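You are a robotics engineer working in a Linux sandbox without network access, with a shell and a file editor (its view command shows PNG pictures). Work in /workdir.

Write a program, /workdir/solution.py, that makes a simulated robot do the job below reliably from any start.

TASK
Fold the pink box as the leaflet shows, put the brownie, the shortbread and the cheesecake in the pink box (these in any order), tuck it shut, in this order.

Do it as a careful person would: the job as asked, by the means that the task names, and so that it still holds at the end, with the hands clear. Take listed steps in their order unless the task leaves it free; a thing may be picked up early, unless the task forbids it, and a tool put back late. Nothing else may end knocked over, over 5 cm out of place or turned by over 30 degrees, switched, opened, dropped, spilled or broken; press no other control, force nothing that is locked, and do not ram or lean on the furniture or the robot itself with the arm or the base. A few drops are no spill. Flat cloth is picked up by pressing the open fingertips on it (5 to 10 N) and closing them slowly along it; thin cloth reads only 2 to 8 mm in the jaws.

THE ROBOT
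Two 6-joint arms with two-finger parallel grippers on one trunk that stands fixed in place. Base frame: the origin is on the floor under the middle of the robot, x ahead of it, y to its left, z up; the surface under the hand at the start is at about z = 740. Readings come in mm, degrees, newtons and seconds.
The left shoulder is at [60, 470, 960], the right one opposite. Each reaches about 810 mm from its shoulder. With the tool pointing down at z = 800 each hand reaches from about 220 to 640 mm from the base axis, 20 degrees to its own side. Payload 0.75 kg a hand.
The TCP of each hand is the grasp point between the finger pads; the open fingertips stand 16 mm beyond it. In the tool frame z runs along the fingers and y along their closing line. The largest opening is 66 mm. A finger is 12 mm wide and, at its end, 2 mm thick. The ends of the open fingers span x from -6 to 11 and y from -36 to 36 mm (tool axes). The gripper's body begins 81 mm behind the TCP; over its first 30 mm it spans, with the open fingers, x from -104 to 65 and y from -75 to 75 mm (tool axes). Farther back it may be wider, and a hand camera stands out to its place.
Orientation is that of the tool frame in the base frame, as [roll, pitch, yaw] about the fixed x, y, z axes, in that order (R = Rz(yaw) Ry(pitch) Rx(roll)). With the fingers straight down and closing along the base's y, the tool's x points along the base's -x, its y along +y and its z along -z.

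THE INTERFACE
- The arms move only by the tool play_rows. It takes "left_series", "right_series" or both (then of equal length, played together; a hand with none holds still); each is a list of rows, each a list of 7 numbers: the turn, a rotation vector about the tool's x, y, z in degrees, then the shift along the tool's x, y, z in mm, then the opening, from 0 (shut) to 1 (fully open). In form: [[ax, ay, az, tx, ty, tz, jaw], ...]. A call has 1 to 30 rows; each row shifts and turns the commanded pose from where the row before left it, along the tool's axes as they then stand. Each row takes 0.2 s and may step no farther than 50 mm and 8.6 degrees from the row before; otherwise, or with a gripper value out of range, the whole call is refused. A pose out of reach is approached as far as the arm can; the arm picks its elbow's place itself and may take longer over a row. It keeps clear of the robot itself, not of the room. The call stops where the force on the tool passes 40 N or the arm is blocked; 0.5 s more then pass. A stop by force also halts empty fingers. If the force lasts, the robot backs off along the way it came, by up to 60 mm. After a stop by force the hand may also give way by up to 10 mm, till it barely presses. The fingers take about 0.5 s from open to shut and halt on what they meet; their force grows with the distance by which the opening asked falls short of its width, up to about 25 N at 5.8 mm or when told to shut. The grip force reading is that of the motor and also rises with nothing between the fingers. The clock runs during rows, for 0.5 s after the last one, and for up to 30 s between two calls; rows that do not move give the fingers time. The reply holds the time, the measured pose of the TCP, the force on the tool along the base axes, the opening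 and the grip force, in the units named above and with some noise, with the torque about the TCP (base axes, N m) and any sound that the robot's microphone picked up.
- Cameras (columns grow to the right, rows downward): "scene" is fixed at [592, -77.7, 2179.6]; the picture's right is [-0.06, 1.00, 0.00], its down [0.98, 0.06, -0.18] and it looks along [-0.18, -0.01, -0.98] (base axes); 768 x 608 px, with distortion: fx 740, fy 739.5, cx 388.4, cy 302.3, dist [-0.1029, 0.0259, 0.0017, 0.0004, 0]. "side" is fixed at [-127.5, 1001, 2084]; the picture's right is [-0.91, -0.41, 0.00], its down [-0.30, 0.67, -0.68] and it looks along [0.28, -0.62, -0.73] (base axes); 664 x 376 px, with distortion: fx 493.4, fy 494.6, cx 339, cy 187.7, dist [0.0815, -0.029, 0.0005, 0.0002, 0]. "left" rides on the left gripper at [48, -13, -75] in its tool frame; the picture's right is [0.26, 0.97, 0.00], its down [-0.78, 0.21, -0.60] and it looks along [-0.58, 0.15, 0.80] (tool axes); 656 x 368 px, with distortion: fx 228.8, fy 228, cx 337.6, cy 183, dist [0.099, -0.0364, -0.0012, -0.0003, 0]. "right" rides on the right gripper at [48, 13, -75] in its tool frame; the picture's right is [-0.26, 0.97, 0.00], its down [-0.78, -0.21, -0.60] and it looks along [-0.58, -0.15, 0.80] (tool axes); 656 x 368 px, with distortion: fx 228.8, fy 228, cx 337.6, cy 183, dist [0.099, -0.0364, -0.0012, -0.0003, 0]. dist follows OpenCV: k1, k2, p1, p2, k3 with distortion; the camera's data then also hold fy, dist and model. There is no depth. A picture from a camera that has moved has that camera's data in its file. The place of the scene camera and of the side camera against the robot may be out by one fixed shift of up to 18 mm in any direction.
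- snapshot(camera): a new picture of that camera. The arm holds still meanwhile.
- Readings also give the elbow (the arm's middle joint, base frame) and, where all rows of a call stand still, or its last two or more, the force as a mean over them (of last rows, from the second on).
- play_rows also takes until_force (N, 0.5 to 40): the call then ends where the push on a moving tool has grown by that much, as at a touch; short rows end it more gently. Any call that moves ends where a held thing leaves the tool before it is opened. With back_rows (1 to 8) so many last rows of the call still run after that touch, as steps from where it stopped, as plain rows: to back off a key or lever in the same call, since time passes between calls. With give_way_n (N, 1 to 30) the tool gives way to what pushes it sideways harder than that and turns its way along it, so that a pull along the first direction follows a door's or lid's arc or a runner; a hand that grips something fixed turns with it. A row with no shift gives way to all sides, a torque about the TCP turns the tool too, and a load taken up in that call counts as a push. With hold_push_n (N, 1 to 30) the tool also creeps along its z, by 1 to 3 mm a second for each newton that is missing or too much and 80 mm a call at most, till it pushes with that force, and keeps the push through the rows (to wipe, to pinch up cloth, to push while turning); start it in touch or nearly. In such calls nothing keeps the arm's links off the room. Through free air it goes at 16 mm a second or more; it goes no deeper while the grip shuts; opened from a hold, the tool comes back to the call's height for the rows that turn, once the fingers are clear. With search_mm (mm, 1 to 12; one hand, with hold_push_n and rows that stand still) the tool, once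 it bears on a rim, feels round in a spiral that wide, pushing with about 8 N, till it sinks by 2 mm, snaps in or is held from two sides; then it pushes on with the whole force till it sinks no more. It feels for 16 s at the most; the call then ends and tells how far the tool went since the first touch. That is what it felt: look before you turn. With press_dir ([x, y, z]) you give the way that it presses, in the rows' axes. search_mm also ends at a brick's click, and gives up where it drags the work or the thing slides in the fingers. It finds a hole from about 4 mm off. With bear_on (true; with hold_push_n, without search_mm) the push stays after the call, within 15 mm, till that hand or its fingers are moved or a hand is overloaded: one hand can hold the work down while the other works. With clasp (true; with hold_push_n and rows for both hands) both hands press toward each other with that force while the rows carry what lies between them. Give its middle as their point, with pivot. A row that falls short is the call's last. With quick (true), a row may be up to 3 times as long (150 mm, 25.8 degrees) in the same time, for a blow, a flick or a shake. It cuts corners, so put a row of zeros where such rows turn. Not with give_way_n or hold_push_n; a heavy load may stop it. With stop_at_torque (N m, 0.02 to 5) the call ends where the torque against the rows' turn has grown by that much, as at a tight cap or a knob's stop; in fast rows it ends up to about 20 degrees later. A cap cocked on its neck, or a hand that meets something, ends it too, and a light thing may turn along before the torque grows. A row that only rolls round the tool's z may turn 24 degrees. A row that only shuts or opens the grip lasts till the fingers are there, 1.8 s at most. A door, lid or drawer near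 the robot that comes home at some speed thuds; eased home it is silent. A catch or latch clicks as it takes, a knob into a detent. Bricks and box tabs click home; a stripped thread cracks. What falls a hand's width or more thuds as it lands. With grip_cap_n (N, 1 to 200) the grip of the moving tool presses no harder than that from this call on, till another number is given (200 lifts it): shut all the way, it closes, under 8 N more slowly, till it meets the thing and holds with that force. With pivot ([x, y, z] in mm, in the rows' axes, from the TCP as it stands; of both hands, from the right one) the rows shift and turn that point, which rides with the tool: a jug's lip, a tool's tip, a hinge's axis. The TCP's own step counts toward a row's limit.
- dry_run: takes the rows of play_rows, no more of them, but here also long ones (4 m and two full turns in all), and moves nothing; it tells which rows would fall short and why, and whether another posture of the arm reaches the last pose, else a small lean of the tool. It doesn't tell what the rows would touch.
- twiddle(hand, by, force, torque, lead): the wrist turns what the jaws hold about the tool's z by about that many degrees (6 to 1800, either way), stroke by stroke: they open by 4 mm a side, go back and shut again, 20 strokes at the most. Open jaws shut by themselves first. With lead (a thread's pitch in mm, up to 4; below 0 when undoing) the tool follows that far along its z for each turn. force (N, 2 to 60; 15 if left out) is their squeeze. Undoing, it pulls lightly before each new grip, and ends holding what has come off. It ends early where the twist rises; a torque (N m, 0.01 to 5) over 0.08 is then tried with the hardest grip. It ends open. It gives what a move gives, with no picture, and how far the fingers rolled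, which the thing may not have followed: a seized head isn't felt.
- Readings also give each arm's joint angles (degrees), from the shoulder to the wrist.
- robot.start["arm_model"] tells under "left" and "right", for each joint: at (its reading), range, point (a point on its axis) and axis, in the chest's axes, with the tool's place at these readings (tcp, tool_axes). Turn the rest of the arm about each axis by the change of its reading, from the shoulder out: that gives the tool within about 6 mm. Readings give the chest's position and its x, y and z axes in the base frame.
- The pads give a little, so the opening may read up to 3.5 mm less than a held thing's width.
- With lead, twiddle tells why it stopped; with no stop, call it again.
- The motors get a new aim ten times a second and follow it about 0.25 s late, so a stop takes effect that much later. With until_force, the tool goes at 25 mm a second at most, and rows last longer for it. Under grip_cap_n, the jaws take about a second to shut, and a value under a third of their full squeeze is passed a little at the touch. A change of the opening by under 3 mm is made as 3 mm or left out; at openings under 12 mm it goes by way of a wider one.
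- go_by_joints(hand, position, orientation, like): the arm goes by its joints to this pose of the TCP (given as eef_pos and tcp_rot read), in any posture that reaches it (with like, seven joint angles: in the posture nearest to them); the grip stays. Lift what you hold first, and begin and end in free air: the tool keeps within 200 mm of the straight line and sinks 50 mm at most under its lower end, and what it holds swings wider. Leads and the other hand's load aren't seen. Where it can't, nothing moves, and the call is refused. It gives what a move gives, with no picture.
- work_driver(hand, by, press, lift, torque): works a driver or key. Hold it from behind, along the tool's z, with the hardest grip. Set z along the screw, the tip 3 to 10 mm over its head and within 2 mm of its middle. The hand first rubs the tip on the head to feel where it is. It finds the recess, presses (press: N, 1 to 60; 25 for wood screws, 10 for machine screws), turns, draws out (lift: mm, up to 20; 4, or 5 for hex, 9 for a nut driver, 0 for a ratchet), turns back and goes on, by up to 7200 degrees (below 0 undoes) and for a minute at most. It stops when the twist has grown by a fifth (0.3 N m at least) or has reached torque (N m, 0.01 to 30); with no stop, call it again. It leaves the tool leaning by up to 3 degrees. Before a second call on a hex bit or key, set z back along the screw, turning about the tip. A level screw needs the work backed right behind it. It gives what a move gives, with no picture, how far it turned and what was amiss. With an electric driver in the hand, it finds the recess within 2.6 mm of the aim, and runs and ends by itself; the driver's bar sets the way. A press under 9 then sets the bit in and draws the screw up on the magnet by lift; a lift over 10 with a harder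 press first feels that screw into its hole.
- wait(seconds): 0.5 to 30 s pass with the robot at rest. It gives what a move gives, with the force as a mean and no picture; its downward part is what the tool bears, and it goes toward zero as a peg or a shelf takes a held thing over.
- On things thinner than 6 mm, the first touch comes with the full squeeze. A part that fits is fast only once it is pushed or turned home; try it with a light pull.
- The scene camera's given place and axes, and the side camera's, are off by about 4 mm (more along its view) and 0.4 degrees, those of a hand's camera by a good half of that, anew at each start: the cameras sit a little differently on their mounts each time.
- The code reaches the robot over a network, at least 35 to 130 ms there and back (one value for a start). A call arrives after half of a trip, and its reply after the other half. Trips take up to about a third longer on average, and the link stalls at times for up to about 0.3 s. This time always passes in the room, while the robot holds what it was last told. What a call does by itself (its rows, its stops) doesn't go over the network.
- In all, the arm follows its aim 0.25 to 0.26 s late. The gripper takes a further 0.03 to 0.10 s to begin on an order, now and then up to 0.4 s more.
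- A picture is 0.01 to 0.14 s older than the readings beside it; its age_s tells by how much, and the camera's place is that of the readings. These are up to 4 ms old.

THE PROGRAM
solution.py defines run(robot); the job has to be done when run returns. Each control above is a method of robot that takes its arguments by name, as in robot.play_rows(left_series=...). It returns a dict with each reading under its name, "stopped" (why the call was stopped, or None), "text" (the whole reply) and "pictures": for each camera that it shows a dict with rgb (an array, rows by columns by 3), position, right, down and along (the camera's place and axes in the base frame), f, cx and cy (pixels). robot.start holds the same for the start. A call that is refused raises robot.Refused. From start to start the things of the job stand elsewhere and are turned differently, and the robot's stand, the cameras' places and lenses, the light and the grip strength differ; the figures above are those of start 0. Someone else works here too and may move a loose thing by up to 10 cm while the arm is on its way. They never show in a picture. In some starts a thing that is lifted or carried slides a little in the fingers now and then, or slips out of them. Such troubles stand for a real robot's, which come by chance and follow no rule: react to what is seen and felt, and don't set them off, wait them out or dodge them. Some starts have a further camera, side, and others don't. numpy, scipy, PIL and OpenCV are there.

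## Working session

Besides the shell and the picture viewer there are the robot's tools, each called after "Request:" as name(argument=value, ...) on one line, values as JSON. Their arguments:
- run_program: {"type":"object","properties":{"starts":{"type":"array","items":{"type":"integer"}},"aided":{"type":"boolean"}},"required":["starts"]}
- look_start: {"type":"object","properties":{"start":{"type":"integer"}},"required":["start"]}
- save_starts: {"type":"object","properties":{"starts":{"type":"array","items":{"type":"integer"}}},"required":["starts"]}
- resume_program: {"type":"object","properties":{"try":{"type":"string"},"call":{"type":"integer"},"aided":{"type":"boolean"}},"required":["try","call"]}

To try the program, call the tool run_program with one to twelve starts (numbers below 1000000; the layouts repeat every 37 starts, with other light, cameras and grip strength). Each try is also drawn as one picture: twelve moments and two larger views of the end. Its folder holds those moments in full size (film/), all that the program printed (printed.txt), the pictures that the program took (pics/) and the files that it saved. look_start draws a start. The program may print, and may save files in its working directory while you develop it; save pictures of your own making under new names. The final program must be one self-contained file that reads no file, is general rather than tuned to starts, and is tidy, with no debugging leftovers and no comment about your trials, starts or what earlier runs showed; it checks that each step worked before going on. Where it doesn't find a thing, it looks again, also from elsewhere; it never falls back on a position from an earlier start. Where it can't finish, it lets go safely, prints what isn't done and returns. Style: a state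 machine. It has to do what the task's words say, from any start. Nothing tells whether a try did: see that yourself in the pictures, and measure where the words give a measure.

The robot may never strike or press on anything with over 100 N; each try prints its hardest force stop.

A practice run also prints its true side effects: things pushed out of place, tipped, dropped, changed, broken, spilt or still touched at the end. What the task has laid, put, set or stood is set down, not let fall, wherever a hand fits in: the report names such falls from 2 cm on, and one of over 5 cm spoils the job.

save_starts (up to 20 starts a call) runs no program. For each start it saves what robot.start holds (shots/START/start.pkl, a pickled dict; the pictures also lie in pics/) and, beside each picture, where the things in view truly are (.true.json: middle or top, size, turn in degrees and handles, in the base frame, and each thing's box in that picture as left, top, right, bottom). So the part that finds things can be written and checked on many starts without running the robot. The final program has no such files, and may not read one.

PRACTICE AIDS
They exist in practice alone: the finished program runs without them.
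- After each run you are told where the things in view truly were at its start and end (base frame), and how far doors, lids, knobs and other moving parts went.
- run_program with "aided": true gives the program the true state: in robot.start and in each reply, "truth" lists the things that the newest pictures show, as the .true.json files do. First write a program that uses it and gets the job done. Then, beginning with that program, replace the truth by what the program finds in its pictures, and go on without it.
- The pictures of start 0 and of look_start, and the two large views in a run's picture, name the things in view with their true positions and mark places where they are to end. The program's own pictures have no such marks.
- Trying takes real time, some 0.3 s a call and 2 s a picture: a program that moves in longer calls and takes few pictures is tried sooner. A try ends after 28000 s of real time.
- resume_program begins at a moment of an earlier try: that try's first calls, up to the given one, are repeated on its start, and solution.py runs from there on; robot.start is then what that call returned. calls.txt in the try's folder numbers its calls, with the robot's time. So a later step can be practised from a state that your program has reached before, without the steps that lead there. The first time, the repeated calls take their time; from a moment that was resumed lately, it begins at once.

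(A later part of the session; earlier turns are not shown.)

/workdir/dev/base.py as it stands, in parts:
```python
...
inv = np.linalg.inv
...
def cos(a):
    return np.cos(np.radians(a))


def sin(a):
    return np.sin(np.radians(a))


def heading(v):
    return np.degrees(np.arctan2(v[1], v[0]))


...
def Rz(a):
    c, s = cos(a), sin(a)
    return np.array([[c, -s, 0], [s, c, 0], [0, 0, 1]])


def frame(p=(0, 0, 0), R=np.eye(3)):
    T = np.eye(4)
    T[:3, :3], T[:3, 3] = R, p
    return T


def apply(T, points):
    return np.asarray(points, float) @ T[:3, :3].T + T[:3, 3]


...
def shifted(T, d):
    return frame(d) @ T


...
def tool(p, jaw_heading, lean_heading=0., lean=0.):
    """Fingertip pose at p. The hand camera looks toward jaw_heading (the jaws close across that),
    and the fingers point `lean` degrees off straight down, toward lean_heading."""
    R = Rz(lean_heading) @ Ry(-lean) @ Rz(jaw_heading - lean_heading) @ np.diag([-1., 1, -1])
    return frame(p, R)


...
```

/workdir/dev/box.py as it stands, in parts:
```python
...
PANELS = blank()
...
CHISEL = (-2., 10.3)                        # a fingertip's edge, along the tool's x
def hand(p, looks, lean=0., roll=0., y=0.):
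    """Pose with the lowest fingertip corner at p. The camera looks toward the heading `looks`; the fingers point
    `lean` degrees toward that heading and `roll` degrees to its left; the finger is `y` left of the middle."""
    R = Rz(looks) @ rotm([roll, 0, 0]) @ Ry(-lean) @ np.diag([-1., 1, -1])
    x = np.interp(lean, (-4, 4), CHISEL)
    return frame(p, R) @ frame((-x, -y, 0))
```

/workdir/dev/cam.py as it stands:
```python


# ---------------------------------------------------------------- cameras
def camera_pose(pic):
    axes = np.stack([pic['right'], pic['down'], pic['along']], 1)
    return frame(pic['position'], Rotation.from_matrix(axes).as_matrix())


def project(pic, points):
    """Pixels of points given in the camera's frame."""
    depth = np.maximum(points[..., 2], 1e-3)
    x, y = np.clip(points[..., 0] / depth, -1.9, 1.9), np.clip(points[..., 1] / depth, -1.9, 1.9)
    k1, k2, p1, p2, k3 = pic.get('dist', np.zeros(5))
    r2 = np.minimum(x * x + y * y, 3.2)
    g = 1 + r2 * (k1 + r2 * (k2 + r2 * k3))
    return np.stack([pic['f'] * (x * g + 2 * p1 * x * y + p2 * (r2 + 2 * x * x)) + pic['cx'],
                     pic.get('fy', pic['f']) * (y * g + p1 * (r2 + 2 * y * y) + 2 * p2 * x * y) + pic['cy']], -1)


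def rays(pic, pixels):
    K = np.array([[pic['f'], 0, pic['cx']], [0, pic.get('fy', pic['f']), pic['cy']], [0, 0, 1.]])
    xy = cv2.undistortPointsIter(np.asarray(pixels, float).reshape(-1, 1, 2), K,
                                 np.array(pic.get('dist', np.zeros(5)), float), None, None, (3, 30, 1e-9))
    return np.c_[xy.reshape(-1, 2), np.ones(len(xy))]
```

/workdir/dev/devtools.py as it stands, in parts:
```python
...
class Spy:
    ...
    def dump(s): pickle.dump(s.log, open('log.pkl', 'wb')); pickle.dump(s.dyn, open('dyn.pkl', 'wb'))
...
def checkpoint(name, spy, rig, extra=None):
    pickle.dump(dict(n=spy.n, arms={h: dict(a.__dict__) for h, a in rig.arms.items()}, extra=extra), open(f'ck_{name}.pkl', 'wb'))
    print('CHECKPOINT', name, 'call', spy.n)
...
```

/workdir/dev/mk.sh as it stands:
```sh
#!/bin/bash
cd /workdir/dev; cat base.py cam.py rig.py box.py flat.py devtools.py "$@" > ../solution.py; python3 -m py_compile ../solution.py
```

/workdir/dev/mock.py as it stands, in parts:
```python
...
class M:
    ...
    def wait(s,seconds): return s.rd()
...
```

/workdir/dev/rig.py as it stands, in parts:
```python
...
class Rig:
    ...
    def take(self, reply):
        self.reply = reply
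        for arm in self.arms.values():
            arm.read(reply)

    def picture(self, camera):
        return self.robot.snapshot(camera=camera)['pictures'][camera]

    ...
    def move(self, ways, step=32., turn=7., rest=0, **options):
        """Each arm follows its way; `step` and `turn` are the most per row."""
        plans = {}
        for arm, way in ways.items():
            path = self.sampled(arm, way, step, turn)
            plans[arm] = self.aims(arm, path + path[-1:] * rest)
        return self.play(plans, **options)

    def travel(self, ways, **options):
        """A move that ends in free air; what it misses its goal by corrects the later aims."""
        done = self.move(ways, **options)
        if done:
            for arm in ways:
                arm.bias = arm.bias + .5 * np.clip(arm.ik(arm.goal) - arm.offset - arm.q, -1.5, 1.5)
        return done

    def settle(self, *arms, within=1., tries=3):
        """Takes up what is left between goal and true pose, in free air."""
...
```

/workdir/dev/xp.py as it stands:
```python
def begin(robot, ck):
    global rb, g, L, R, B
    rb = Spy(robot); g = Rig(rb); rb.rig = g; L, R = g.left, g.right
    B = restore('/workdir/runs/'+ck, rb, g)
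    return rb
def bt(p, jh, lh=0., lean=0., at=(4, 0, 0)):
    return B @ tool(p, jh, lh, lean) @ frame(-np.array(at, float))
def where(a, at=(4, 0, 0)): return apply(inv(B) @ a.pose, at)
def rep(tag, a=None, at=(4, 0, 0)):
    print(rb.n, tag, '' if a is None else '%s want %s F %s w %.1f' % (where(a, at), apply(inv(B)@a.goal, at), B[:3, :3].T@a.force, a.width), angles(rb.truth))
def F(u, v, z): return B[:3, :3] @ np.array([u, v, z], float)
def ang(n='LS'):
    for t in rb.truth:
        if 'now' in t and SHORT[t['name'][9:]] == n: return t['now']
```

```bash
cd /workdir; cat dev/e3.py dev/e9.py dev/e10.py dev/coll.py dev/s1.py dev/mock.py; ls runs | tail -5; cat shots/23/pics/000_scene.true.json | head -c 3500
```

```text
def run(robot):
    robot = Spy(robot); g = Rig(robot); robot.rig = g; L, R = g.left, g.right
    B = true_box(robot.truth); c = B[:3, 3]
    views = []
    for arm, other in ((R, L), (L, R)):
        g.move({other: [(tool([330, 330*-other.side, 960], 0), 1.)]})
        out = heading(c-arm.shoulder)
        for yaw, lh, lean, r, z in ((-70, 180, 10, 0, 130), (0, 180, 30, 0, 150), (70, 180, 10, 0, 130), (70, 0, 25, 40, 60), (0, 0, 25, 20, 70), (-70, 0, 25, 40, 60), (-20, 90, 25, -30, 70), (20, -90, 25, -30, 70)):
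            T = tool(c+Rz(out)@[r-30, 0, z], out+yaw, out+lh, lean)
            while arm.room(T) < 4: T = shifted(T, Rz(out)@[-10, 0, 0])
            g.travel({arm: [T]})
            e0 = (arm.goal-arm.pose)[:3, 3]; eq = arm.ik(arm.goal)-arm.q
            pic = g.picture(arm.name)
            Tc, n, m, H = flat_fit(pic, inv(arm.pose@arm.mount)@B)
            print(n, round(m, 2), end='; ')
            if n > 100 and m < .3: views.append((arm, arm.q, Tc, H))
        g.move({arm: [shifted(arm.goal, [0, 0, 80])]})
    B = calibrate(g, views, B); print(B[:3, 3], heading(B[:, 0]))
    g.travel({L: [(tool([330, 250, 900], 0), 0.)], R: [(tool([330, -250, 900], 0), 0.)]})
    checkpoint('cal', robot, g, B)
    robot.dump()
def run(robot):
    global B
    begin(robot, '009_start18/ck_cal.pkl')
    g.picture('scene')
    H = lambda z: bt([-55, 40, z], 200, 200, 30, (10, 0, 0))
    g.travel({L: [H(20)]}); g.move({L: [H(4)]}, step=5)
    g.move({L: [(H(3), 0, (0, 0, -26))]}, step=4); rep('hold', L, (10, 0, 0))
    at = (4, 33, 0)
    P = lambda v, z, lean=8: bt([-55, v, z], 180, 90, lean, at)
    for rad in (2, 5, 9):
        g.travel({R: [(P(-150, 30), 1.), P(-150, 10)]})
        A = lambda a, r=51., tan=2.: (P(-91.5-r*cos(a), r*sin(a)), 1, F(0, rad*cos(a)+tan*sin(a), -rad*sin(a)+tan*cos(a)))
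        g.move({R: [P(-150, 1), (P(-150, 0), 1, F(0, 0, -2)), (P(-143, 0), 1, F(0, max(4, rad), -2))]}, step=3); rep('in %d' % rad, R, at)
        for a in (4, 7, 10, 12, 14, 16, 18, 21, 24, 28, 32):
            g.move({R: [A(a)]}, step=8); print(a, where(R, at), B[:3, :3].T@R.force, ang())
            if where(R, at)[2] > 51*sin(ang())+5: break
        if (ang() or 0) > 12: break
    rep('end')
    checkpoint('ls', rb, g, B)
    rb.dump()
def run(robot):
    global B
    begin(robot, '018_start18/ck_ls.pkl')
    B = shifted(B, [-1, -3, 0])
    H = lambda z: bt([30, 30, z], 200, 200, 35, (10, 0, 0))
    g.move({L: [L.goal, shifted(L.goal, [0, 0, 15])]}, step=6); g.travel({L: [(H(20), 1)]}); g.move({L: [H(4)]}, step=5)
    g.move({L: [(H(3), 1, (0, 0, -22))]}, step=4)
    at = (4, 33, 0)
    P = lambda v, z, lean=8: bt([-65, v, z], 180, 90, lean, at)
    def A(a, r=36, f=3.5): return (P(-91.5-r*cos(a)-1.5*sin(a), 1.5+r*sin(a)), 1, F(0, f*sin(a), f*cos(a)))
    g.move({R: [P(-152, 30), P(-152, 4), P(-138, 4)]}, step=8)
    for top, waits in ((105, (0, 0, 5, 10, 20, 40, 80, 160)), (145, (0, 5, 10, 20, 40, 80))):
      for w in waits:
        g.move({R: [A(a) for a in range(20, top+1, 5)]}, step=10); a0 = ang(); t = rb.dyn[-1]['t']
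        for k in range(int(np.ceil(w/20))): g.take(rb.wait(seconds=min(w, 20)))
        a1 = ang()
        g.move({R: [A(a, f=0) for a in range(top-10, 10, -10)]+[P(-150, 10)]}, step=14); print(top, w, a0, a1, '->', ang())
    rep('end')
    rb.dump()
from scipy.spatial import cKDTree
def _box(x, y, z, d=7):
    ax = [np.linspace(a, b, max(2, int((b-a)/d)+2)) for a, b in (x, y, z)]
    G = np.stack(np.meshgrid(*ax, indexing='ij'), -1); m = np.zeros(G.shape[:3], bool)
    m[[0, -1]] = m[:, [0, -1]] = m[:, :, [0, -1]] = True
    return G[m]
BODY = np.vstack([_box((-30, 35), (-80, 80), (-118, -90)), _box((35, 65), (-30, 30), (-115, -84)), _box((-104, -30), (-25, 25), (-150, -100)), _box((-35, 35), (-35, 35), (-250, -116), 10)])
def _finger():
    P = []
    for z in np.arange(0, 89, 5.):
        f = lambda *v: np.interp(z, (0, 45, 65, 88), v)
        P.append(_box((f(-2, -20, -28, -20), f(10.3, 21, 26, 20)), (f(0, 4, 2, 0), f(2, 24, 28, 25)), (-z, -z)))
    return np.unique(np.vstack(P), axis=0)
FING = _finger()
def fingers(jaw): F = FING+[0, 33*jaw, 0]; return np.vstack([F, F*[1, -1, 1]])
def cloud(T, jaw): return apply(T, np.vstack([BODY, fingers(jaw)]))
def _pp():
    out = {}
    for n, p in PANELS.items():
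        lo, hi = p.outline.min(0), p.outline.max(0)
        G = np.stack(np.meshgrid(*[np.linspace(a, b, int((b-a)/6)+2) for a, b in zip(lo, hi)]), -1).reshape(-1, 2)
        G = G[[cv2.pointPolygonTest(p.outline.astype(np.float32), tuple(map(float, q)), True) > -.5 for q in G]]
        out[n] = np.c_[G, np.full(len(G), 1.5)]
    return out
PP = _pp()
def box_cloud(B, ang, skip=()):
    P = unfolded(ang); C = np.vstack([apply(B@P[n], PP[n]) for n in PP if n not in skip]+[[[0, 0, 2000.]]])
    return C[C[:, 2] > 746]
def gap(A, Bc): return cKDTree(A).query(Bc, distance_upper_bound=60)[0].min().clip(0, 60)
def platform(C): return np.hypot(np.maximum(C[:, 0]-180, 0), np.maximum(C[:, 2]-832, 0)).min()
def leaflet(C, x0=578): return (x0+(C[:, 2]-740)*.6-C[:, 0]).min()*.85
for f in ('base','box','coll'): exec(open(f'/workdir/dev/{f}.py').read())
L,R=Arm('left'),Arm('right')
import sys
def fold_poses(name,s,looks_sign,beta,top,jaw_end):
    p=PANELS[name]; n=-p.out; w=((p.outline-p.pivot[:2])@p.out[:2]).max(); e=np.array([abs(n[1]),abs(n[0]),0]); h=p.pivot+s*e
    looks=heading(n)-90*looks_sign; out=[]
    for a,r,j in ((0,w+8,1),(30,w,1),(90,.75*w,jaw_end),(top,.75*w,jaw_end)):
        out.append((hand(h-n*r*cos(a)+Z*r*sin(a),looks,beta,8*looks_sign,-looks_sign*33*j),j,a))
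    return out
def score(B,name,F,H,ang,s,ls,beta,hp,hl,hlean,top,je,verbose=False):
    TH=B@hand([*hp,3],hl,hlean); m={'roomH':H.room(TH)*2.5}
    FP=[(B@T,j,a) for T,j,a in fold_poses(name,s,ls,beta,top,je)]
    m['roomF']=min(F.room(T) for T,_,_ in FP)*2.5
    if min(m.values())<8 and not verbose: return -50+min(m.values())/10,m
    CH=cloud(TH,1); m['Htable']=apply(TH,BODY)[:,2].min()-740; m['Hplat']=platform(CH)
    for T,j,a in FP:
        C=cloud(T,j); A=dict(ang); A[name]=a
        for k,v in (('hh',gap(C,CH)),('plat',platform(C)),('leaf',leaflet(C)+10),('Hbox',gap(CH,box_cloud(B,A))+5),('Fbox',gap(apply(T,BODY),box_cloud(B,A))+5),('Ftab',apply(T,BODY)[:,2].min()-740)): m[k]=min(m.get(k,99),v)
    return min(min(m.values()),25)+.03*sum(min(v,30) for v in m.values()),m
def search(B,name,F,H,ang,srange,hu,hv,top,N=500,tol=35,je=.45):
    rng=np.random.default_rng(0); best=[]
    lo=np.array([srange[0],-30,hu[0],hv[0],-50,0]); hi=np.array([srange[1],35,hu[1],hv[1],50,45]); k=0 if PANELS[name].out[0]==0 else 1
    for ls in (1,-1):
        bx,bs=None,-1e9
        for i in range(N):
            x=rng.uniform(lo,hi) if i<N/3 else np.clip(bx+(hi-lo)*rng.normal(size=6)*.15*(1.1-i/N),lo,hi)
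            x=x.round(); hl=round(heading((apply(B,[x[2],x[3],0])-H.shoulder)@B[:3,:3])+x[4])
            sc,m=score(B,name,F,H,ang,x[0],ls,x[1],x[2:4],hl,x[5],top,je); sc-=.3*max(0,abs(x[0]-x[2+k])-tol)+.03*abs(x[1])+.02*abs(x[0]-x[2+k])
            if sc>bs: bs,bx,bm,bh=sc,x,m,hl
        print(name,F.name,'ls',ls,'score %.0f'%bs,'s,beta',bx[:2],'hold',bx[2:4],bh,bx[5],{k:int(v) for k,v in bm.items() if v<30},flush=True)
if __name__=='__main__':
    B=frame([403,-75,740],Rz(90))
    for F,H in ((R,L),(L,R)):
        search(B,'far side',F,H,{},(-80,80),(-80,80),(-30,55),135)
        search(B,'near side',F,H,{'far side':81},(-80,80),(-80,80),(-55,30),135)
    B=frame([403,30,740],Rz(90)); tray={'far side':88,'near side':88,'front':90,'rim':90,'inner':90,**{n:85 for n in PANELS if 'ear' in n}}
    search(B,'far wing',R,L,tray,(-300,-210),(-280,-170),(-30,55),160,tol=50)
    search(B,'near wing',R,L,{**tray,'far wing':95},(-300,-210),(-280,-170),(-55,30),160,tol=50)
    search(B,'flap',R,L,{**tray,'far wing':95,'near wing':95},(-50,50),(-270,-195),(-40,40),165)
"""Kinematic stand-in: runs solution.py with arms that follow exactly, to catch unreachable poses and slips of the pen."""
import sys,pickle,runpy,io,contextlib,os,re
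import numpy as np
from scipy.spatial.transform import Rotation as Ro
src=open('/workdir/solution.py').read(); ck=re.findall(r"begin\(robot, '([^']*)'",src)
st=pickle.load(open('/workdir/shots/18/start.pkl','rb'))
import json
truth=json.load(open('/workdir/shots/18/pics/000_scene.true.json'))['things']
class M:
    Refused=RuntimeError
    def __init__(s):
        s.T={}; s.w={}; s.t=0
        d=pickle.load(open('/workdir/runs/'+ck[-1],'rb'))
        for h in ('left','right'):
            T=d['arms'][h]['aim'].copy(); T[:3,3]-=16*T[:3,2]; s.T[h]=T; s.w[h]=d['arms'][h]['jaw']*66
        s.start=dict(st); s.start.update(s.rd())
    def rd(s):
        r=dict(stopped=None,text='',time_s=s.t,truth=truth,pictures=st['pictures'])
        for h in s.T: r.update({h+'_eef_pos':s.T[h][:3,3].tolist(),h+'_tcp_rot':Ro.from_matrix(s.T[h][:3,:3]).as_euler('xyz',degrees=True).tolist(),h+'_grip_width':s.w[h],h+'_force':[0,0,0],h+'_ft_torque':[0,0,0],h+'_joint angles':[0]*7,h+'_gripper_force':0})
        return r
    def play_rows(s,**k):
        for h in s.T:
            for r in k.get(h+'_series',[]):
                D=np.eye(4); D[:3,:3]=Ro.from_rotvec(np.radians(r[:3])).as_matrix(); D[:3,3]=r[3:6]; s.T[h]=s.T[h]@D; s.w[h]=66*r[6]
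        return s.rd()
    def snapshot(s,camera): return s.rd()
    def wait(s,seconds): return s.rd()
os.chdir('/tmp'); f=io.StringIO()
try:
    with contextlib.redirect_stdout(f): runpy.run_path('/workdir/solution.py')['run'](M())
    print('mock ok')
finally:
    out=f.getvalue().split('\n'); print('\n'.join(l for l in out if '-v' in sys.argv or 'reach' in l or l.startswith('#')))
018_start18
019_start18
020_start18
021_start18
022_start23
{"time_s": 0.0, "things": [{"name": "pink box", "centre": [396.0, -62.0, 741.0], "size": [183.0, 193.0, 3.0], "yaw": 178.0, "tilt": 0, "foot_top_z": [740.0, 743.0], "box": [354, 342, 521, 476]}, {"name": "brownie", "centre": [436.0, 206.0, 751.0], "size": [50.0, 50.0, 22.0], "yaw": -148.0, "tilt": 0, "foot_top_z": [740.0, 762.0], "box": [274, 281, 310, 319]}, {"name": "pink box inside", "top": [396.0, -64.0, 743.0], "size": [156.0, 156.0], "yaw": 178.0}, {"name": "shortbread", "centre": [308.0, 267.0, 749.0], "size": [65.0, 40.0, 19.0], "yaw": -5.0, "tilt": 0, "foot_top_z": [740.0, 759.0], "box": [197, 330, 243, 381]}, {"name": "cheesecake", "centre": [529.0, 270.0, 751.0], "size": [65.0, 42.0, 23.0], "yaw": 179.0, "tilt": 0, "foot_top_z": [740.0, 763.0], "box": [263, 213, 305, 260]}, {"name": "pink box right side", "centre": [279.0, -57.0, 741.0], "moves": "turns", "axis": [0.04, 1.0, 0.0], "pivot": [305.0, -58.0, 741.0], "now": 0.0, "shut_open": [90.0, 0.0], "box": [340, 418, 471, 507]}, {"name": "pink box front wall", "centre": [401.0, 60.0, 741.0], "moves": "turns", "axis": [1.0, -0.04, 0.0], "pivot": [400.0, 34.0, 741.0], "now": -0.0, "shut_open": [90.0, 0.0], "box": [323, 300, 403, 416]}, {"name": "pink box back wall", "centre": [391.0, -184.0, 741.0], "moves": "turns", "axis": [-1.0, 0.04, 0.0], "pivot": [392.0, -159.0, 741.0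], "now": -0.0, "shut_open": [90.0, 0.0], "box": [472, 366, 551, 491]}, {"name": "pink box right front ear", "centre": [284.0, 65.0, 741.0], "handles": [[290.0, 87.0, 741.0]], "moves": "turns", "axis": [1.0, -0.04, 0.0], "pivot": [282.0, 36.0, 741.0], "now": -0.0, "shut_open": [90.0, 0.0], "box": [309, 402, 355, 447]}, {"name": "pink box right back ear", "centre": [274.0, -179.0, 741.0], "handles": [[278.0, -201.0, 741.0]], "moves": "turns", "axis": [-1.0, 0.04, 0.0], "pivot": [275.0, -151.0, 741.0], "now": 0.0, "shut_open": [90.0, 0.0], "box": [456, 476, 506, 517]}, {"name": "pink box wall top", "centre": [402.0, 89.0, 741.0], "moves": "turns", "axis": [1.0, -0.04, 0.0], "pivot": [402.0, 85.0, 741.0], "now": -0.0, "shut_open": [90.0, 0.0], "box": [321, 301, 378, 400]}, {"name": "pink box left side", "centre": [513.0, -67.0, 741.0], "moves": "turns", "axis": [-0.04, -1.0, 0.0], "pivot": [488.0, -66.0, 741.0], "now": 0.0, "shut_open": [90.0, 0.0], "box": [415, 288, 531, 366]}, {"name": "pink box inner wall", "centre": [404.0, 117.0, 741.0], "handles": [[404.0, 134.0, 741.0]], "moves": "turns", "axis": [1.0, -0.04, 0.0], "pivot": [403.0, 92.0, 741.0], "now": 0.0, "shut_open": [90.0, 0.0], "box": [294, 289, 375, 398]}, {"name": "pink box left front ear", "centre": [518.0, 55.0, 741.0], "handles": [[509.0, 78.0, 741.0]], "moves": "turns", "axis": [1.0, -0.04, 0.0], "pivot": [518.0, 26.0, 741.0], "now": -0.0, "shut_open": [90.0, 0.0], "box": [377, 279, 423, 312]}, {"name": "pink box left back ear", "centre": [508.0, -189.0, 741.0], "handles": [[497.0, -210.0, 741.0]], "moves": "turns", "axis": [-1.0, 0.04, 0.0], "pivot": [510.0, -160.0, 741.0], "now": 0.0, "shut_open": [90.0, 0.0], "box": [519, 338, 562, 380]}, {"name": "pink box lid", "centre": [386.0, -301.0, 741.0], "moves":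 "turns", "axis": [-1.0, 0.04, 0.0], "pivot": [390.0, -210.0, 741.0], "now": 0.0, "shut_open": [90.0, 0.0], "box": [505, 383, 662, 536]}]}
```

View /workdir/runs/022_start23/film.png

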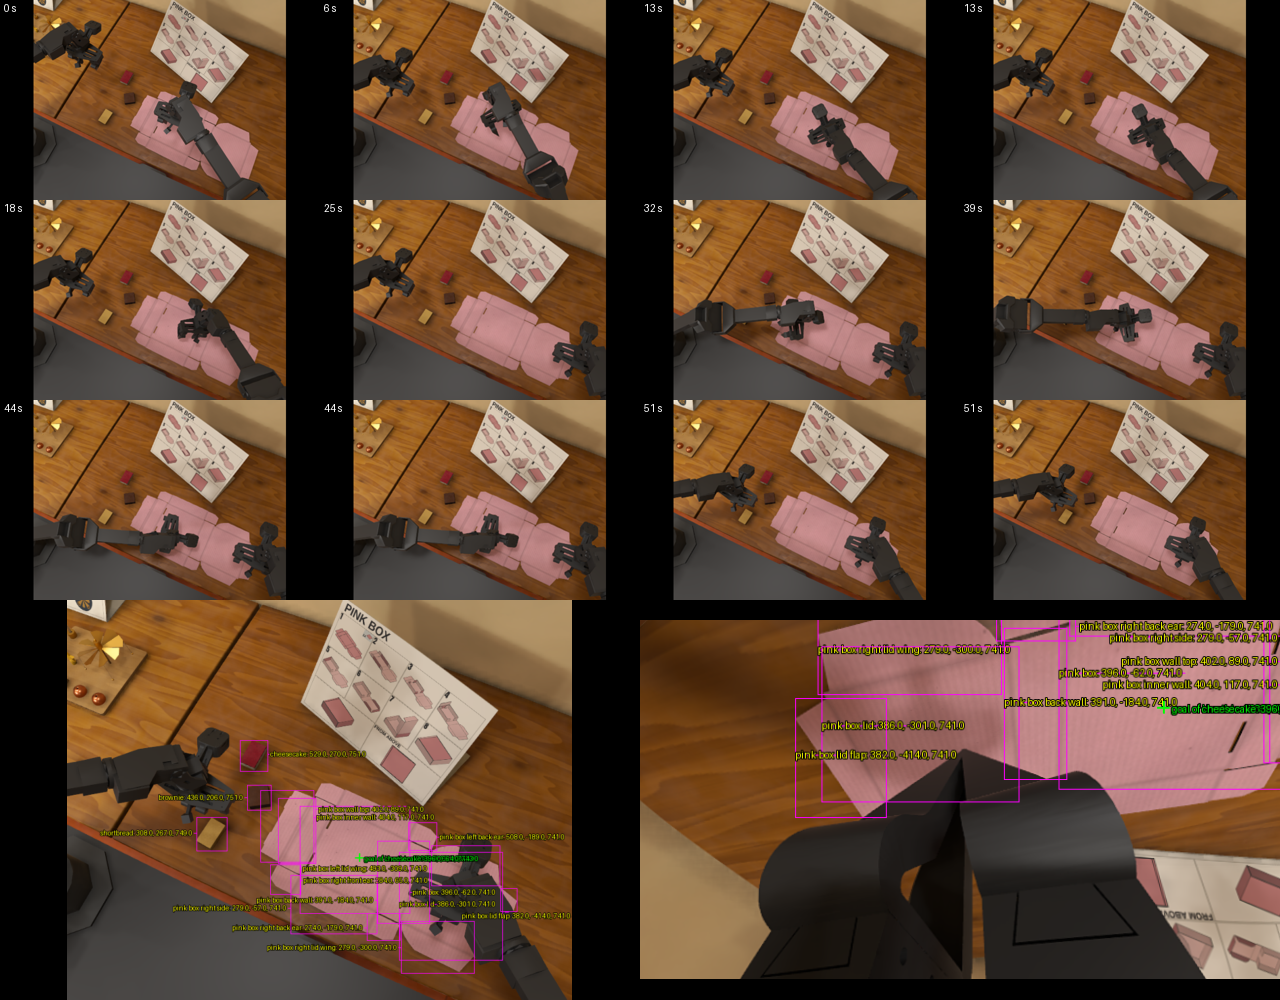

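```bash
cd /workdir; cat > dev/xf.py <<'EOF'
TN = {'far side':'LS','near side':'RS','front':'FW','rim':'WT','inner':'IW','back':'BW','lid':'LID','flap':'FL','far wing':'LW','near wing':'RW','far front ear':'lf','far back ear':'lb','near front ear':'rf','near back ear':'rb'}
def tang(name): return ang(TN[name]) or 0.
def tbox():
    t = [t for t in rb.truth if t['name'] == 'pink box'][0]
    return frame([*t['centre'][:2], 740], Rz(t['yaw']-90))
def hold(H, uv, looks, lean, force=25, z=3, jaw=1., up=60):
    T = lambda h: B @ hand([*uv, z+h], looks, lean)
    g.travel({H: [(T(up), jaw), T(17)]}); g.move({H: [T(1)]}, step=5)
    g.move({H: [(T(0), jaw, (0, 0, -force))]}, step=4)
def lift_off(*arms, up=80):
    g.move({a: [a.goal, shifted(a.goal, [0, 0, 10])] for a in arms}, step=7)
    g.move({a: [shifted(a.goal, [0, 0, up])] for a in arms})
class Crease:
    def __init__(s, name, along, ls, beta, w=None, roll=8):
        p = PANELS[name]; s.name = name; s.n = -p.out; s.w = w or ((p.outline-p.pivot[:2])@p.out[:2]).max()
        s.h = p.pivot*[1, 1, 0]+along*np.array([abs(s.n[1]), abs(s.n[0]), 0]); s.ls = ls; s.beta = beta; s.roll = roll
        s.looks = heading(s.n)-90*ls
    def pose(s, d, z, jaw=1.): return B @ hand(s.h-s.n*d+Z*z, s.looks, s.beta, s.roll*s.ls, -s.ls*33*jaw)
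    def force(s, a, rad, tan): return B[:3, :3] @ (s.n*(rad*cos(a)+tan*sin(a))+Z*(-rad*sin(a)+tan*cos(a)))
    def edge(s, a, rad=5., tan=2.): return (s.pose(s.w*cos(a), s.w*sin(a)), 1, s.force(a, rad, tan))
    def arc(s, a, r, tan=3.5, jaw=1.): return (s.pose(r*cos(a)+1.5*sin(a), 1.5+r*sin(a), jaw), jaw, s.force(a, 0, tan))
    def at(s, arm):
        p = apply(inv(B)@arm.pose, [np.interp(s.beta, (-4, 4), CHISEL), -s.ls*arm.width/2, 0])-s.h
        return np.array([-p@s.n, p[2]])
def edge_lift(Fo, c, rad=5.):
    g.travel({Fo: [(c.pose(c.w+8, 70), 1.), c.pose(c.w+8, 10)]})
    g.move({Fo: [c.pose(c.w+8, 1), (c.pose(c.w+8, 0), 1, F(0, 0, -2)), (c.pose(c.w, 0), 1, c.force(0, rad, -2))]}, step=3)
    print(' in', c.at(Fo), end=' ')
    for a in (4, 7, 10, 12, 14, 16, 18, 21, 24, 28, 32):
        g.move({Fo: [c.edge(a, rad)]}, step=8); print(a, c.at(Fo), round(tang(c.name)), end='; ')
    print()
def overbend(Fo, c, top, r=36, jaw=1., start=35, wait=10):
    g.move({Fo: [c.arc(a, r, jaw=np.interp(a, (40, 90), (1, jaw))) for a in range(start, top+1, 5)]}, step=10); print(' top', c.at(Fo), tang(c.name))
    g.take(rb.wait(seconds=wait)); print(' held', tang(c.name))
    g.move({Fo: [c.arc(a, r, 0, jaw) for a in range(top-10, 60, -10)]+[c.pose(22, 75, jaw)]}, step=14); rep('rest')
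EOF
cat > dev/f1.py <<'EOF'
def run(robot):
    global B
    begin(robot, '022_start23/ck_cal.pkl')
    g.picture('scene')
    hold(L, (-54, 54), -121, 45); rep('hold')
    c = Crease('far side', -70, 1, 8)
    edge_lift(R, c)
    g.picture('right'); g.picture('left'); g.picture('scene')
    g.move({R: [c.pose(c.w+8, 22), c.pose(c.w+8, 4), c.pose(c.w-5, 4)]}, step=8); rep('under')
    overbend(R, c, 145, start=20, jaw=.5)
    lift_off(L, R)
    g.travel({L: [tool([330, 250, 900], 0)], R: [tool([330, -250, 900], 0)]})
    g.picture('scene'); rep('end')
    checkpoint('a', rb, g, B); rb.dump()
EOF
dev/mk.sh xp.py xf.py f1.py; python3 dev/mock.py
```

```text
mock ok
```

Request:
resume_program(try="022_start23", call=37, aided=true)

```text
start 23: the program ran to its end; ended at 101 s after 28 calls; force stops 0; side effects: none; picture: runs/023_start23/film.png
truly, at the start (base frame, mm): pink box middle [396.0, -62.0, 741.0], turned 178.0 degrees; brownie middle [436.0, 206.0, 751.0], turned -148.0 degrees; pink box inside top [396.0, -64.0, 743.0], turned 178.0 degrees; shortbread middle [308.0, 267.0, 749.0], turned -5.0 degrees; cheesecake middle [529.0, 270.0, 751.0], turned 179.0 degrees; pink box right side middle [279.0, -57.0, 741.0], turned to 0.0 degrees (shut 90.0, open 0.0); pink box front wall middle [401.0, 60.0, 741.0], turned to -0.0 degrees (shut 90.0, open 0.0); pink box back wall middle [391.0, -184.0, 741.0], turned to -0.0 degrees (shut 90.0, open 0.0); pink box right front ear middle [284.0, 65.0, 741.0], turned to -0.0 degrees (shut 90.0, open 0.0); pink box right back ear middle [274.0, -179.0, 741.0], turned to 0.0 degrees (shut 90.0, open 0.0); pink box wall top middle [402.0, 89.0, 741.0], turned to -0.0 degrees (shut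 90.0, open 0.0); pink box left side middle [513.0, -67.0, 741.0], turned to 0.0 degrees (shut 90.0, open 0.0); pink box inner wall middle [404.0, 117.0, 741.0], turned to 0.0 degrees (shut 90.0, open 0.0); pink box left front ear middle [518.0, 55.0, 741.0], turned to -0.0 degrees (shut 90.0, open 0.0); pink box left back ear middle [508.0, -189.0, 741.0], turned to 0.0 degrees (shut 90.0, open 0.0); pink box lid middle [386.0, -301.0, 741.0], turned to 0.0 degrees (shut 90.0, open 0.0)
truly, at the end (base frame, mm): pink box middle [395.0, -64.0, 741.0], turned 177.0 degrees; brownie middle [436.0, 206.0, 751.0], turned -148.0 degrees; pink box inside top [395.0, -66.0, 743.0], turned 177.0 degrees; shortbread middle [308.0, 267.0, 749.0], turned -5.0 degrees; cheesecake middle [529.0, 270.0, 751.0], turned 179.0 degrees; pink box lid middle [382.0, -303.0, 742.0], turned to -0.0 degrees (shut 90.0, open 0.0); pink box right lid wing middle [275.0, -300.0, 742.0], turned to 0.0 degrees (shut 90.0, open 0.0); pink box back wall middle [388.0, -186.0, 742.0], turned to 0.0 degrees (shut 90.0, open 0.0); pink box right back ear middle [271.0, -179.0, 742.0], turned to 0.1 degrees (shut 90.0, open 0.0); pink box inner wall middle [405.0, 115.0, 742.0], turned to -0.0 degrees (shut 90.0, open 0.0); pink box left lid wing middle [488.0, -312.0, 742.0], turned to -0.0 degrees (shut 90.0, open 0.0); pink box lid flap middle [376.0, -415.0, 741.0], turned to -0.0 degrees (shut 90.0, open 0.0); pink box left back ear middle [505.0, -192.0, 742.0], turned to 0.1 degrees (shut 90.0, open 0.0); pink box wall top middle [403.0, 87.0, 742.0], turned to -0.0 degrees (shut 90.0, open 0.0); pink box right front ear middle [285.0, 65.0, 742.0], turned to -0.0 degrees (shut 90.0, open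 0.0); pink box right side middle [278.0, -58.0, 742.0], turned to 0.1 degrees (shut 90.0, open 0.0)
truly, parts that move: pink box right side turns from 90 (shut) to 0 (open) degrees: 0 at the start, 0 to 0.1 on the way, 0.1 at the end; pink box front wall turns from 90 (shut) to 0 (open) degrees: -0 at the start, -0 to -0 on the way, 0 at the end; pink box back wall turns from 90 (shut) to 0 (open) degrees: -0 at the start, -0 to 0.1 on the way, 0 at the end; pink box right front ear turns from 90 (shut) to 0 (open) degrees: -0 at the start, -0 to -0 on the way, -0 at the end; pink box right back ear turns from 90 (shut) to 0 (open) degrees: 0 at the start, 0 to 0.1 on the way, 0.1 at the end; pink box wall top turns from 90 (shut) to 0 (open) degrees: -0 at the start, -0 to -0 on the way, -0 at the end; pink box left side turns from 90 (shut) to 0 (open) degrees: 0 at the start, 0 to 8.8 on the way, 0 at the end; pink box inner wall turns from 90 (shut) to 0 (open) degrees: 0 at the start, 0 to 0 on the way, -0 at the end
41 hold   | [396, -62, 741] y178 t0
 in [54.5  0.7] 4 [51.4  0.4] 0; 7 [51.1  1.6] 1; 10 [50.8  3.6] 3; 12 [50.4  5. ] 5; 14 [50.5  5.9] 6; 16 [49.9  8.2] 9; 18 [49.8  8.2] 9; 21 [48.6 11.8] 2; 24 [31.2 10.4] 0; 28 [29.5 13.2] 0; 32 [29.4 15.6] 0; 
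58 under   | [396, -63, 741] y177 t0
 top [-35.2  13.1] 0.0
 held 0.0
61 rest   | [395, -64, 741] y177 t0
65 end   | [395, -64, 741] y177 t0
CHECKPOINT a call 65
```

```bash
cd /workdir; cat >> dev/xf.py <<'EOF'
def prise(A, name, along, ls, beta, D=7., top=32, cap=10, press=22, w=None, z0=3., turn=4, log=True):
    c = Crease(name, along, ls, beta, w)
    def P(roll, z=0., width=66.): return B @ hand(c.h+c.n*D+Z*(z0+z), c.looks, beta, roll*ls, ls*width/2)
    g.travel({A: [(P(3.3, 60), 1.), P(3.3, 12)]}); g.settle(A)
    g.move({A: [P(3.3, 1), (P(3.3), 1, (0, 0, -press))]}, step=4)
    g.move({A: [(P(3.3, 0, c.w+D), 0, (0, 0, -press))]*3}, step=50, grip_cap_n=cap)
    wd = A.width; print(' closed', wd, g.reply[A.name+'_gripper_force'], tang(name))
    for r in (np.linspace(3.3, -top, 6)[1:] if log else [-top]):
        g.move({A: [(P(r, 0, wd), 0, (0, 0, -press))]}, turn=turn)
        print('  roll %.0f' % r, 'w', A.width, 'inner', apply(inv(B)@A.pose, [np.interp(beta, (-4, 4), CHISEL), ls*A.width/2, 0]), 'ang', tang(name), 'F', B[:3, :3].T@A.force)
    g.take(rb.wait(seconds=3))
    g.move({A: [(A.goal, 1, (0, 0, -5)), (P(-top, 5), 1), P(-top/2, 40)]}, step=15, grip_cap_n=200); rep('prised')
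EOF
cat > dev/f2.py <<'EOF'
def run(robot):
    global B
    begin(robot, '022_start23/ck_cal.pkl')
    g.picture('scene')
    prise(R, 'far side', 0, 1, 8)
    g.picture('scene')
    prise(R, 'near side', 0, -1, 8, top=25)
    g.travel({R: [tool([330, -250, 900], 0)]})
    g.picture('scene'); rep('end')
    checkpoint('a', rb, g, B); rb.dump()
EOF
dev/mk.sh xp.py xf.py f2.py; python3 dev/mock.py
```

```text
Traceback (most recent call last):
  File "/workdir/dev/mock.py", line 30, in <module>
    with contextlib.redirect_stdout(f): runpy.run_path('/workdir/solution.py')['run'](M())
                                        ~~~~~~~~~~~~~~~~~~~~~~~~~~~~~~~~~~~~~~~~~~~~~^^^^^
  File "/workdir/solution.py", line 550, in run
    prise(R, 'far side', 0, 1, 8)
    ~~~~~^^^^^^^^^^^^^^^^^^^^^^^^
  File "/workdir/solution.py", line 537, in prise
    g.travel({A: [(P(3.3, 60), 1.), P(3.3, 12)]}); g.settle(A)
    ~~~~~~~~^^^^^^^^^^^^^^^^^^^^^^^^^^^^^^^^^^^^^
  File "/workdir/solution.py", line 287, in travel
    done = self.move(ways, **options)
  File "/workdir/solution.py", line 282, in move
    plans[arm] = self.aims(arm, path + path[-1:] * rest)
                 ~~~~~~~~~^^^^^^^^^^^^^^^^^^^^^^^^^^^^^^
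  File "/workdir/solution.py", line 233, in aims
    raise Trouble('the %s arm cannot reach %s' % (arm.name, np.round(T[:3, 3])))
<run_path>.Trouble: the right arm cannot reach [516. -58. 803.]
```

Request:
resume_program(try="022_start23", call=37, aided=true)

```text
start 23: the program crashed; ended at 51 s after 1 calls; force stops 0; side effects: none; picture: runs/024_start23/film.png
truly, at the start (base frame, mm): pink box middle [396.0, -62.0, 741.0], turned 178.0 degrees; brownie middle [436.0, 206.0, 751.0], turned -148.0 degrees; pink box inside top [396.0, -64.0, 743.0], turned 178.0 degrees; shortbread middle [308.0, 267.0, 749.0], turned -5.0 degrees; cheesecake middle [529.0, 270.0, 751.0], turned 179.0 degrees; pink box right side middle [279.0, -57.0, 741.0], turned to 0.0 degrees (shut 90.0, open 0.0); pink box front wall middle [401.0, 60.0, 741.0], turned to -0.0 degrees (shut 90.0, open 0.0); pink box back wall middle [391.0, -184.0, 741.0], turned to -0.0 degrees (shut 90.0, open 0.0); pink box right front ear middle [284.0, 65.0, 741.0], turned to -0.0 degrees (shut 90.0, open 0.0); pink box right back ear middle [274.0, -179.0, 741.0], turned to 0.0 degrees (shut 90.0, open 0.0); pink box wall top middle [402.0, 89.0, 741.0], turned to -0.0 degrees (shut 90.0, open 0.0); pink box left side middle [513.0, -67.0, 741.0], turned to 0.0 degrees (shut 90.0, open 0.0); pink box inner wall middle [404.0, 117.0, 741.0], turned to 0.0 degrees (shut 90.0, open 0.0); pink box left front ear middle [518.0, 55.0, 741.0], turned to -0.0 degrees (shut 90.0, open 0.0); pink box left back ear middle [508.0, -189.0, 741.0], turned to 0.0 degrees (shut 90.0, open 0.0); pink box lid middle [386.0, -301.0, 741.0], turned to 0.0 degrees (shut 90.0, open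 0.0)
truly, at the end (base frame, mm): pink box middle [396.0, -62.0, 741.0], turned 178.0 degrees; brownie middle [436.0, 206.0, 751.0], turned -148.0 degrees; pink box inside top [396.0, -64.0, 743.0], turned 178.0 degrees; shortbread middle [308.0, 267.0, 749.0], turned -5.0 degrees; cheesecake middle [529.0, 270.0, 751.0], turned 179.0 degrees; pink box right lid wing middle [279.0, -300.0, 741.0], turned to 0.0 degrees (shut 90.0, open 0.0); pink box lid middle [386.0, -301.0, 741.0], turned to 0.0 degrees (shut 90.0, open 0.0); pink box right back ear middle [274.0, -179.0, 741.0], turned to 0.0 degrees (shut 90.0, open 0.0); pink box back wall middle [391.0, -184.0, 741.0], turned to -0.0 degrees (shut 90.0, open 0.0); pink box inner wall middle [404.0, 117.0, 741.0], turned to 0.0 degrees (shut 90.0, open 0.0); pink box lid flap middle [382.0, -414.0, 741.0], turned to 0.0 degrees (shut 90.0, open 0.0); pink box left lid wing middle [493.0, -309.0, 741.0], turned to 0.0 degrees (shut 90.0, open 0.0); pink box wall top middle [402.0, 89.0, 741.0], turned to -0.0 degrees (shut 90.0, open 0.0); pink box right front ear middle [284.0, 65.0, 741.0], turned to -0.0 degrees (shut 90.0, open 0.0); pink box left back ear middle [508.0, -189.0, 741.0], turned to 0.0 degrees (shut 90.0, open 0.0); pink box right side middle [279.0, -57.0, 741.0], turned to 0.0 degrees (shut 90.0, open 0.0)
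truly, parts that move: pink box right side turns from 90 (shut) to 0 (open) degrees: 0 at the start, 0 to 0 on the way, 0 at the end; pink box front wall turns from 90 (shut) to 0 (open) degrees: -0 at the start, -0 to -0 on the way, -0 at the end; pink box back wall turns from 90 (shut) to 0 (open) degrees: -0 at the start, -0 to -0 on the way, -0 at the end; pink box right front ear turns from 90 (shut) to 0 (open) degrees: -0 at the start, -0 to -0 on the way, -0 at the end; pink box right back ear turns from 90 (shut) to 0 (open) degrees: 0 at the start, 0 to 0 on the way, 0 at the end; pink box wall top turns from 90 (shut) to 0 (open) degrees: -0 at the start, -0 to -0 on the way, -0 at the end; pink box left side turns from 90 (shut) to 0 (open) degrees: 0 at the start, 0 to 0 on the way, 0 at the end; pink box inner wall turns from 90 (shut) to 0 (open) degrees: 0 at the start, 0 to 0 on the way, 0 at the end
Traceback (most recent call last):
  File "solution.py", line 550, in run
    prise(R, 'far side', 0, 1, 8)
    ~~~~~^^^^^^^^^^^^^^^^^^^^^^^^
  File "solution.py", line 537, in prise
    g.travel({A: [(P(3.3, 60), 1.), P(3.3, 12)]}); g.settle(A)
    ~~~~~~~~^^^^^^^^^^^^^^^^^^^^^^^^^^^^^^^^^^^^^
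  File "solution.py", line 287, in travel
    done = self.move(ways, **options)
  File "solution.py", line 282, in move
    plans[arm] = self.aims(arm, path + path[-1:] * rest)
                 ~~~~~~~~~^^^^^^^^^^^^^^^^^^^^^^^^^^^^^^
  File "solution.py", line 233, in aims
    raise Trouble('the %s arm cannot reach %s' % (arm.name, np.round(T[:3, 3])))
<run_path>.Trouble: the right arm cannot reach [516. -58. 803.]
```

```bash
cd /workdir; sed -i "s/'far side', 0, 1, 8/'far side', -55, 1, 12/; s/'near side', 0, -1, 8/'near side', 0, -1, 12/" dev/f2.py; dev/mk.sh xp.py xf.py f2.py; python3 dev/mock.py 2>&1 | tail -3
```

```text
mock ok
```

Request:
resume_program(try="022_start23", call=37, aided=true)

```text
start 23: the program ran to its end; ended at 96 s after 29 calls; force stops 0; side effects: none; picture: runs/025_start23/film.png
truly, at the start (base frame, mm): pink box middle [396.0, -62.0, 741.0], turned 178.0 degrees; brownie middle [436.0, 206.0, 751.0], turned -148.0 degrees; pink box inside top [396.0, -64.0, 743.0], turned 178.0 degrees; shortbread middle [308.0, 267.0, 749.0], turned -5.0 degrees; cheesecake middle [529.0, 270.0, 751.0], turned 179.0 degrees; pink box right side middle [279.0, -57.0, 741.0], turned to 0.0 degrees (shut 90.0, open 0.0); pink box front wall middle [401.0, 60.0, 741.0], turned to -0.0 degrees (shut 90.0, open 0.0); pink box back wall middle [391.0, -184.0, 741.0], turned to -0.0 degrees (shut 90.0, open 0.0); pink box right front ear middle [284.0, 65.0, 741.0], turned to -0.0 degrees (shut 90.0, open 0.0); pink box right back ear middle [274.0, -179.0, 741.0], turned to 0.0 degrees (shut 90.0, open 0.0); pink box wall top middle [402.0, 89.0, 741.0], turned to -0.0 degrees (shut 90.0, open 0.0); pink box left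 side middle [513.0, -67.0, 741.0], turned to 0.0 degrees (shut 90.0, open 0.0); pink box inner wall middle [404.0, 117.0, 741.0], turned to 0.0 degrees (shut 90.0, open 0.0); pink box left front ear middle [518.0, 55.0, 741.0], turned to -0.0 degrees (shut 90.0, open 0.0); pink box left back ear middle [508.0, -189.0, 741.0], turned to 0.0 degrees (shut 90.0, open 0.0); pink box lid middle [386.0, -301.0, 741.0], turned to 0.0 degrees (shut 90.0, open 0.0)
truly, at the end (base frame, mm): pink box middle [393.0, -66.0, 741.0], turned 178.0 degrees; brownie middle [436.0, 206.0, 751.0], turned -148.0 degrees; pink box inside top [393.0, -67.0, 743.0], turned 178.0 degrees; shortbread middle [308.0, 267.0, 749.0], turned -5.0 degrees; cheesecake middle [529.0, 270.0, 751.0], turned 179.0 degrees; pink box right lid wing middle [279.0, -305.0, 742.0], turned to 0.0 degrees (shut 90.0, open 0.0); pink box lid middle [386.0, -305.0, 741.0], turned to 0.0 degrees (shut 90.0, open 0.0); pink box right back ear middle [273.0, -184.0, 742.0], turned to 0.8 degrees (shut 90.0, open 0.0); pink box back wall middle [390.0, -188.0, 741.0], turned to -0.0 degrees (shut 90.0, open 0.0); pink box inner wall middle [399.0, 114.0, 742.0], turned to 0.0 degrees (shut 90.0, open 0.0); pink box lid flap middle [383.0, -417.0, 742.0], turned to 0.0 degrees (shut 90.0, open 0.0); pink box left lid wing middle [493.0, -311.0, 742.0], turned to 0.0 degrees (shut 90.0, open 0.0); pink box wall top middle [398.0, 86.0, 742.0], turned to -0.0 degrees (shut 90.0, open 0.0); pink box left back ear middle [506.0, -191.0, 744.0], turned to 0.0 degrees (shut 90.0, open 0.0); pink box right side middle [276.0, -62.0, 742.0], turned to 0.6 degrees (shut 90.0, open 0.0); pink box right front ear middle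 [280.0, 60.0, 742.0], turned to 0.5 degrees (shut 90.0, open 0.0)
truly, parts that move: pink box right side turns from 90 (shut) to 0 (open) degrees: 0 at the start, -0.2 to 0.6 on the way, 0.6 at the end; pink box front wall turns from 90 (shut) to 0 (open) degrees: -0 at the start, -0 to 0.4 on the way, 0.4 at the end; pink box back wall turns from 90 (shut) to 0 (open) degrees: -0 at the start, -0 to 0.1 on the way, -0 at the end; pink box right front ear turns from 90 (shut) to 0 (open) degrees: -0 at the start, -0 to 0.5 on the way, 0.5 at the end; pink box right back ear turns from 90 (shut) to 0 (open) degrees: 0 at the start, 0 to 0.9 on the way, 0.8 at the end; pink box wall top turns from 90 (shut) to 0 (open) degrees: -0 at the start, -0 to -0 on the way, -0 at the end; pink box left side turns from 90 (shut) to 0 (open) degrees: 0 at the start, 0 to 22.1 on the way, 5.3 at the end; pink box inner wall turns from 90 (shut) to 0 (open) degrees: 0 at the start, 0 to 0 on the way, 0 at the end
 closed 57.8 9.4 0.1
  roll -4 w 57.4 inner [-56.9 -85.2   2.9] ang 7.3 F [ 6.8 -8.6 10.8]
  roll -11 w 57.0 inner [-58.1 -83.8   3. ] ang 15.3 F [ 6.3 -8.2 11.8]
  roll -18 w 54.2 inner [-59.6 -84.5   3.3] ang 22.1 F [ 3.5 -5.9  9.3]
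  roll -25 w 40.3 inner [-60.8 -86.9   3.5] ang 5.3 F [ 4.9 -6.1 10.1]
  roll -32 w 16.5 inner [-61.7 -90.6   3.8] ang 5.3 F [ 1.9 -0.8  5.1]
51 prised  LS=5 | [377, -68, 741] y180 t0
 closed 49.3 3.3 -0.2
  roll -2 w 26.2 inner [  2.  105.6   1.8] ang 0.1 F [-3.2  4.3 21.3]
  roll -8 w 0.3 inner [  0.6 108.6   2.2] ang 0.1 F [ 2.8 -1.3 14.3]
  roll -14 w 0.0 inner [  0.2 108.6   2.4] ang 0.1 F [ 2.3  0.5 13.1]
  roll -19 w 0.0 inner [ -2.  108.9   2.8] ang 0.1 F [ 0.8  0.8 12.5]
  roll -25 w 0.0 inner [ -2.3 109.1   2.8] ang 0.1 F [-0.   2.4 11.5]
64 prised  LS=5 RS=1 rb=1 | [393, -66, 741] y178 t0
66 end  RS=1 rb=1 | [393, -66, 741] y178 t0
CHECKPOINT a call 66
```

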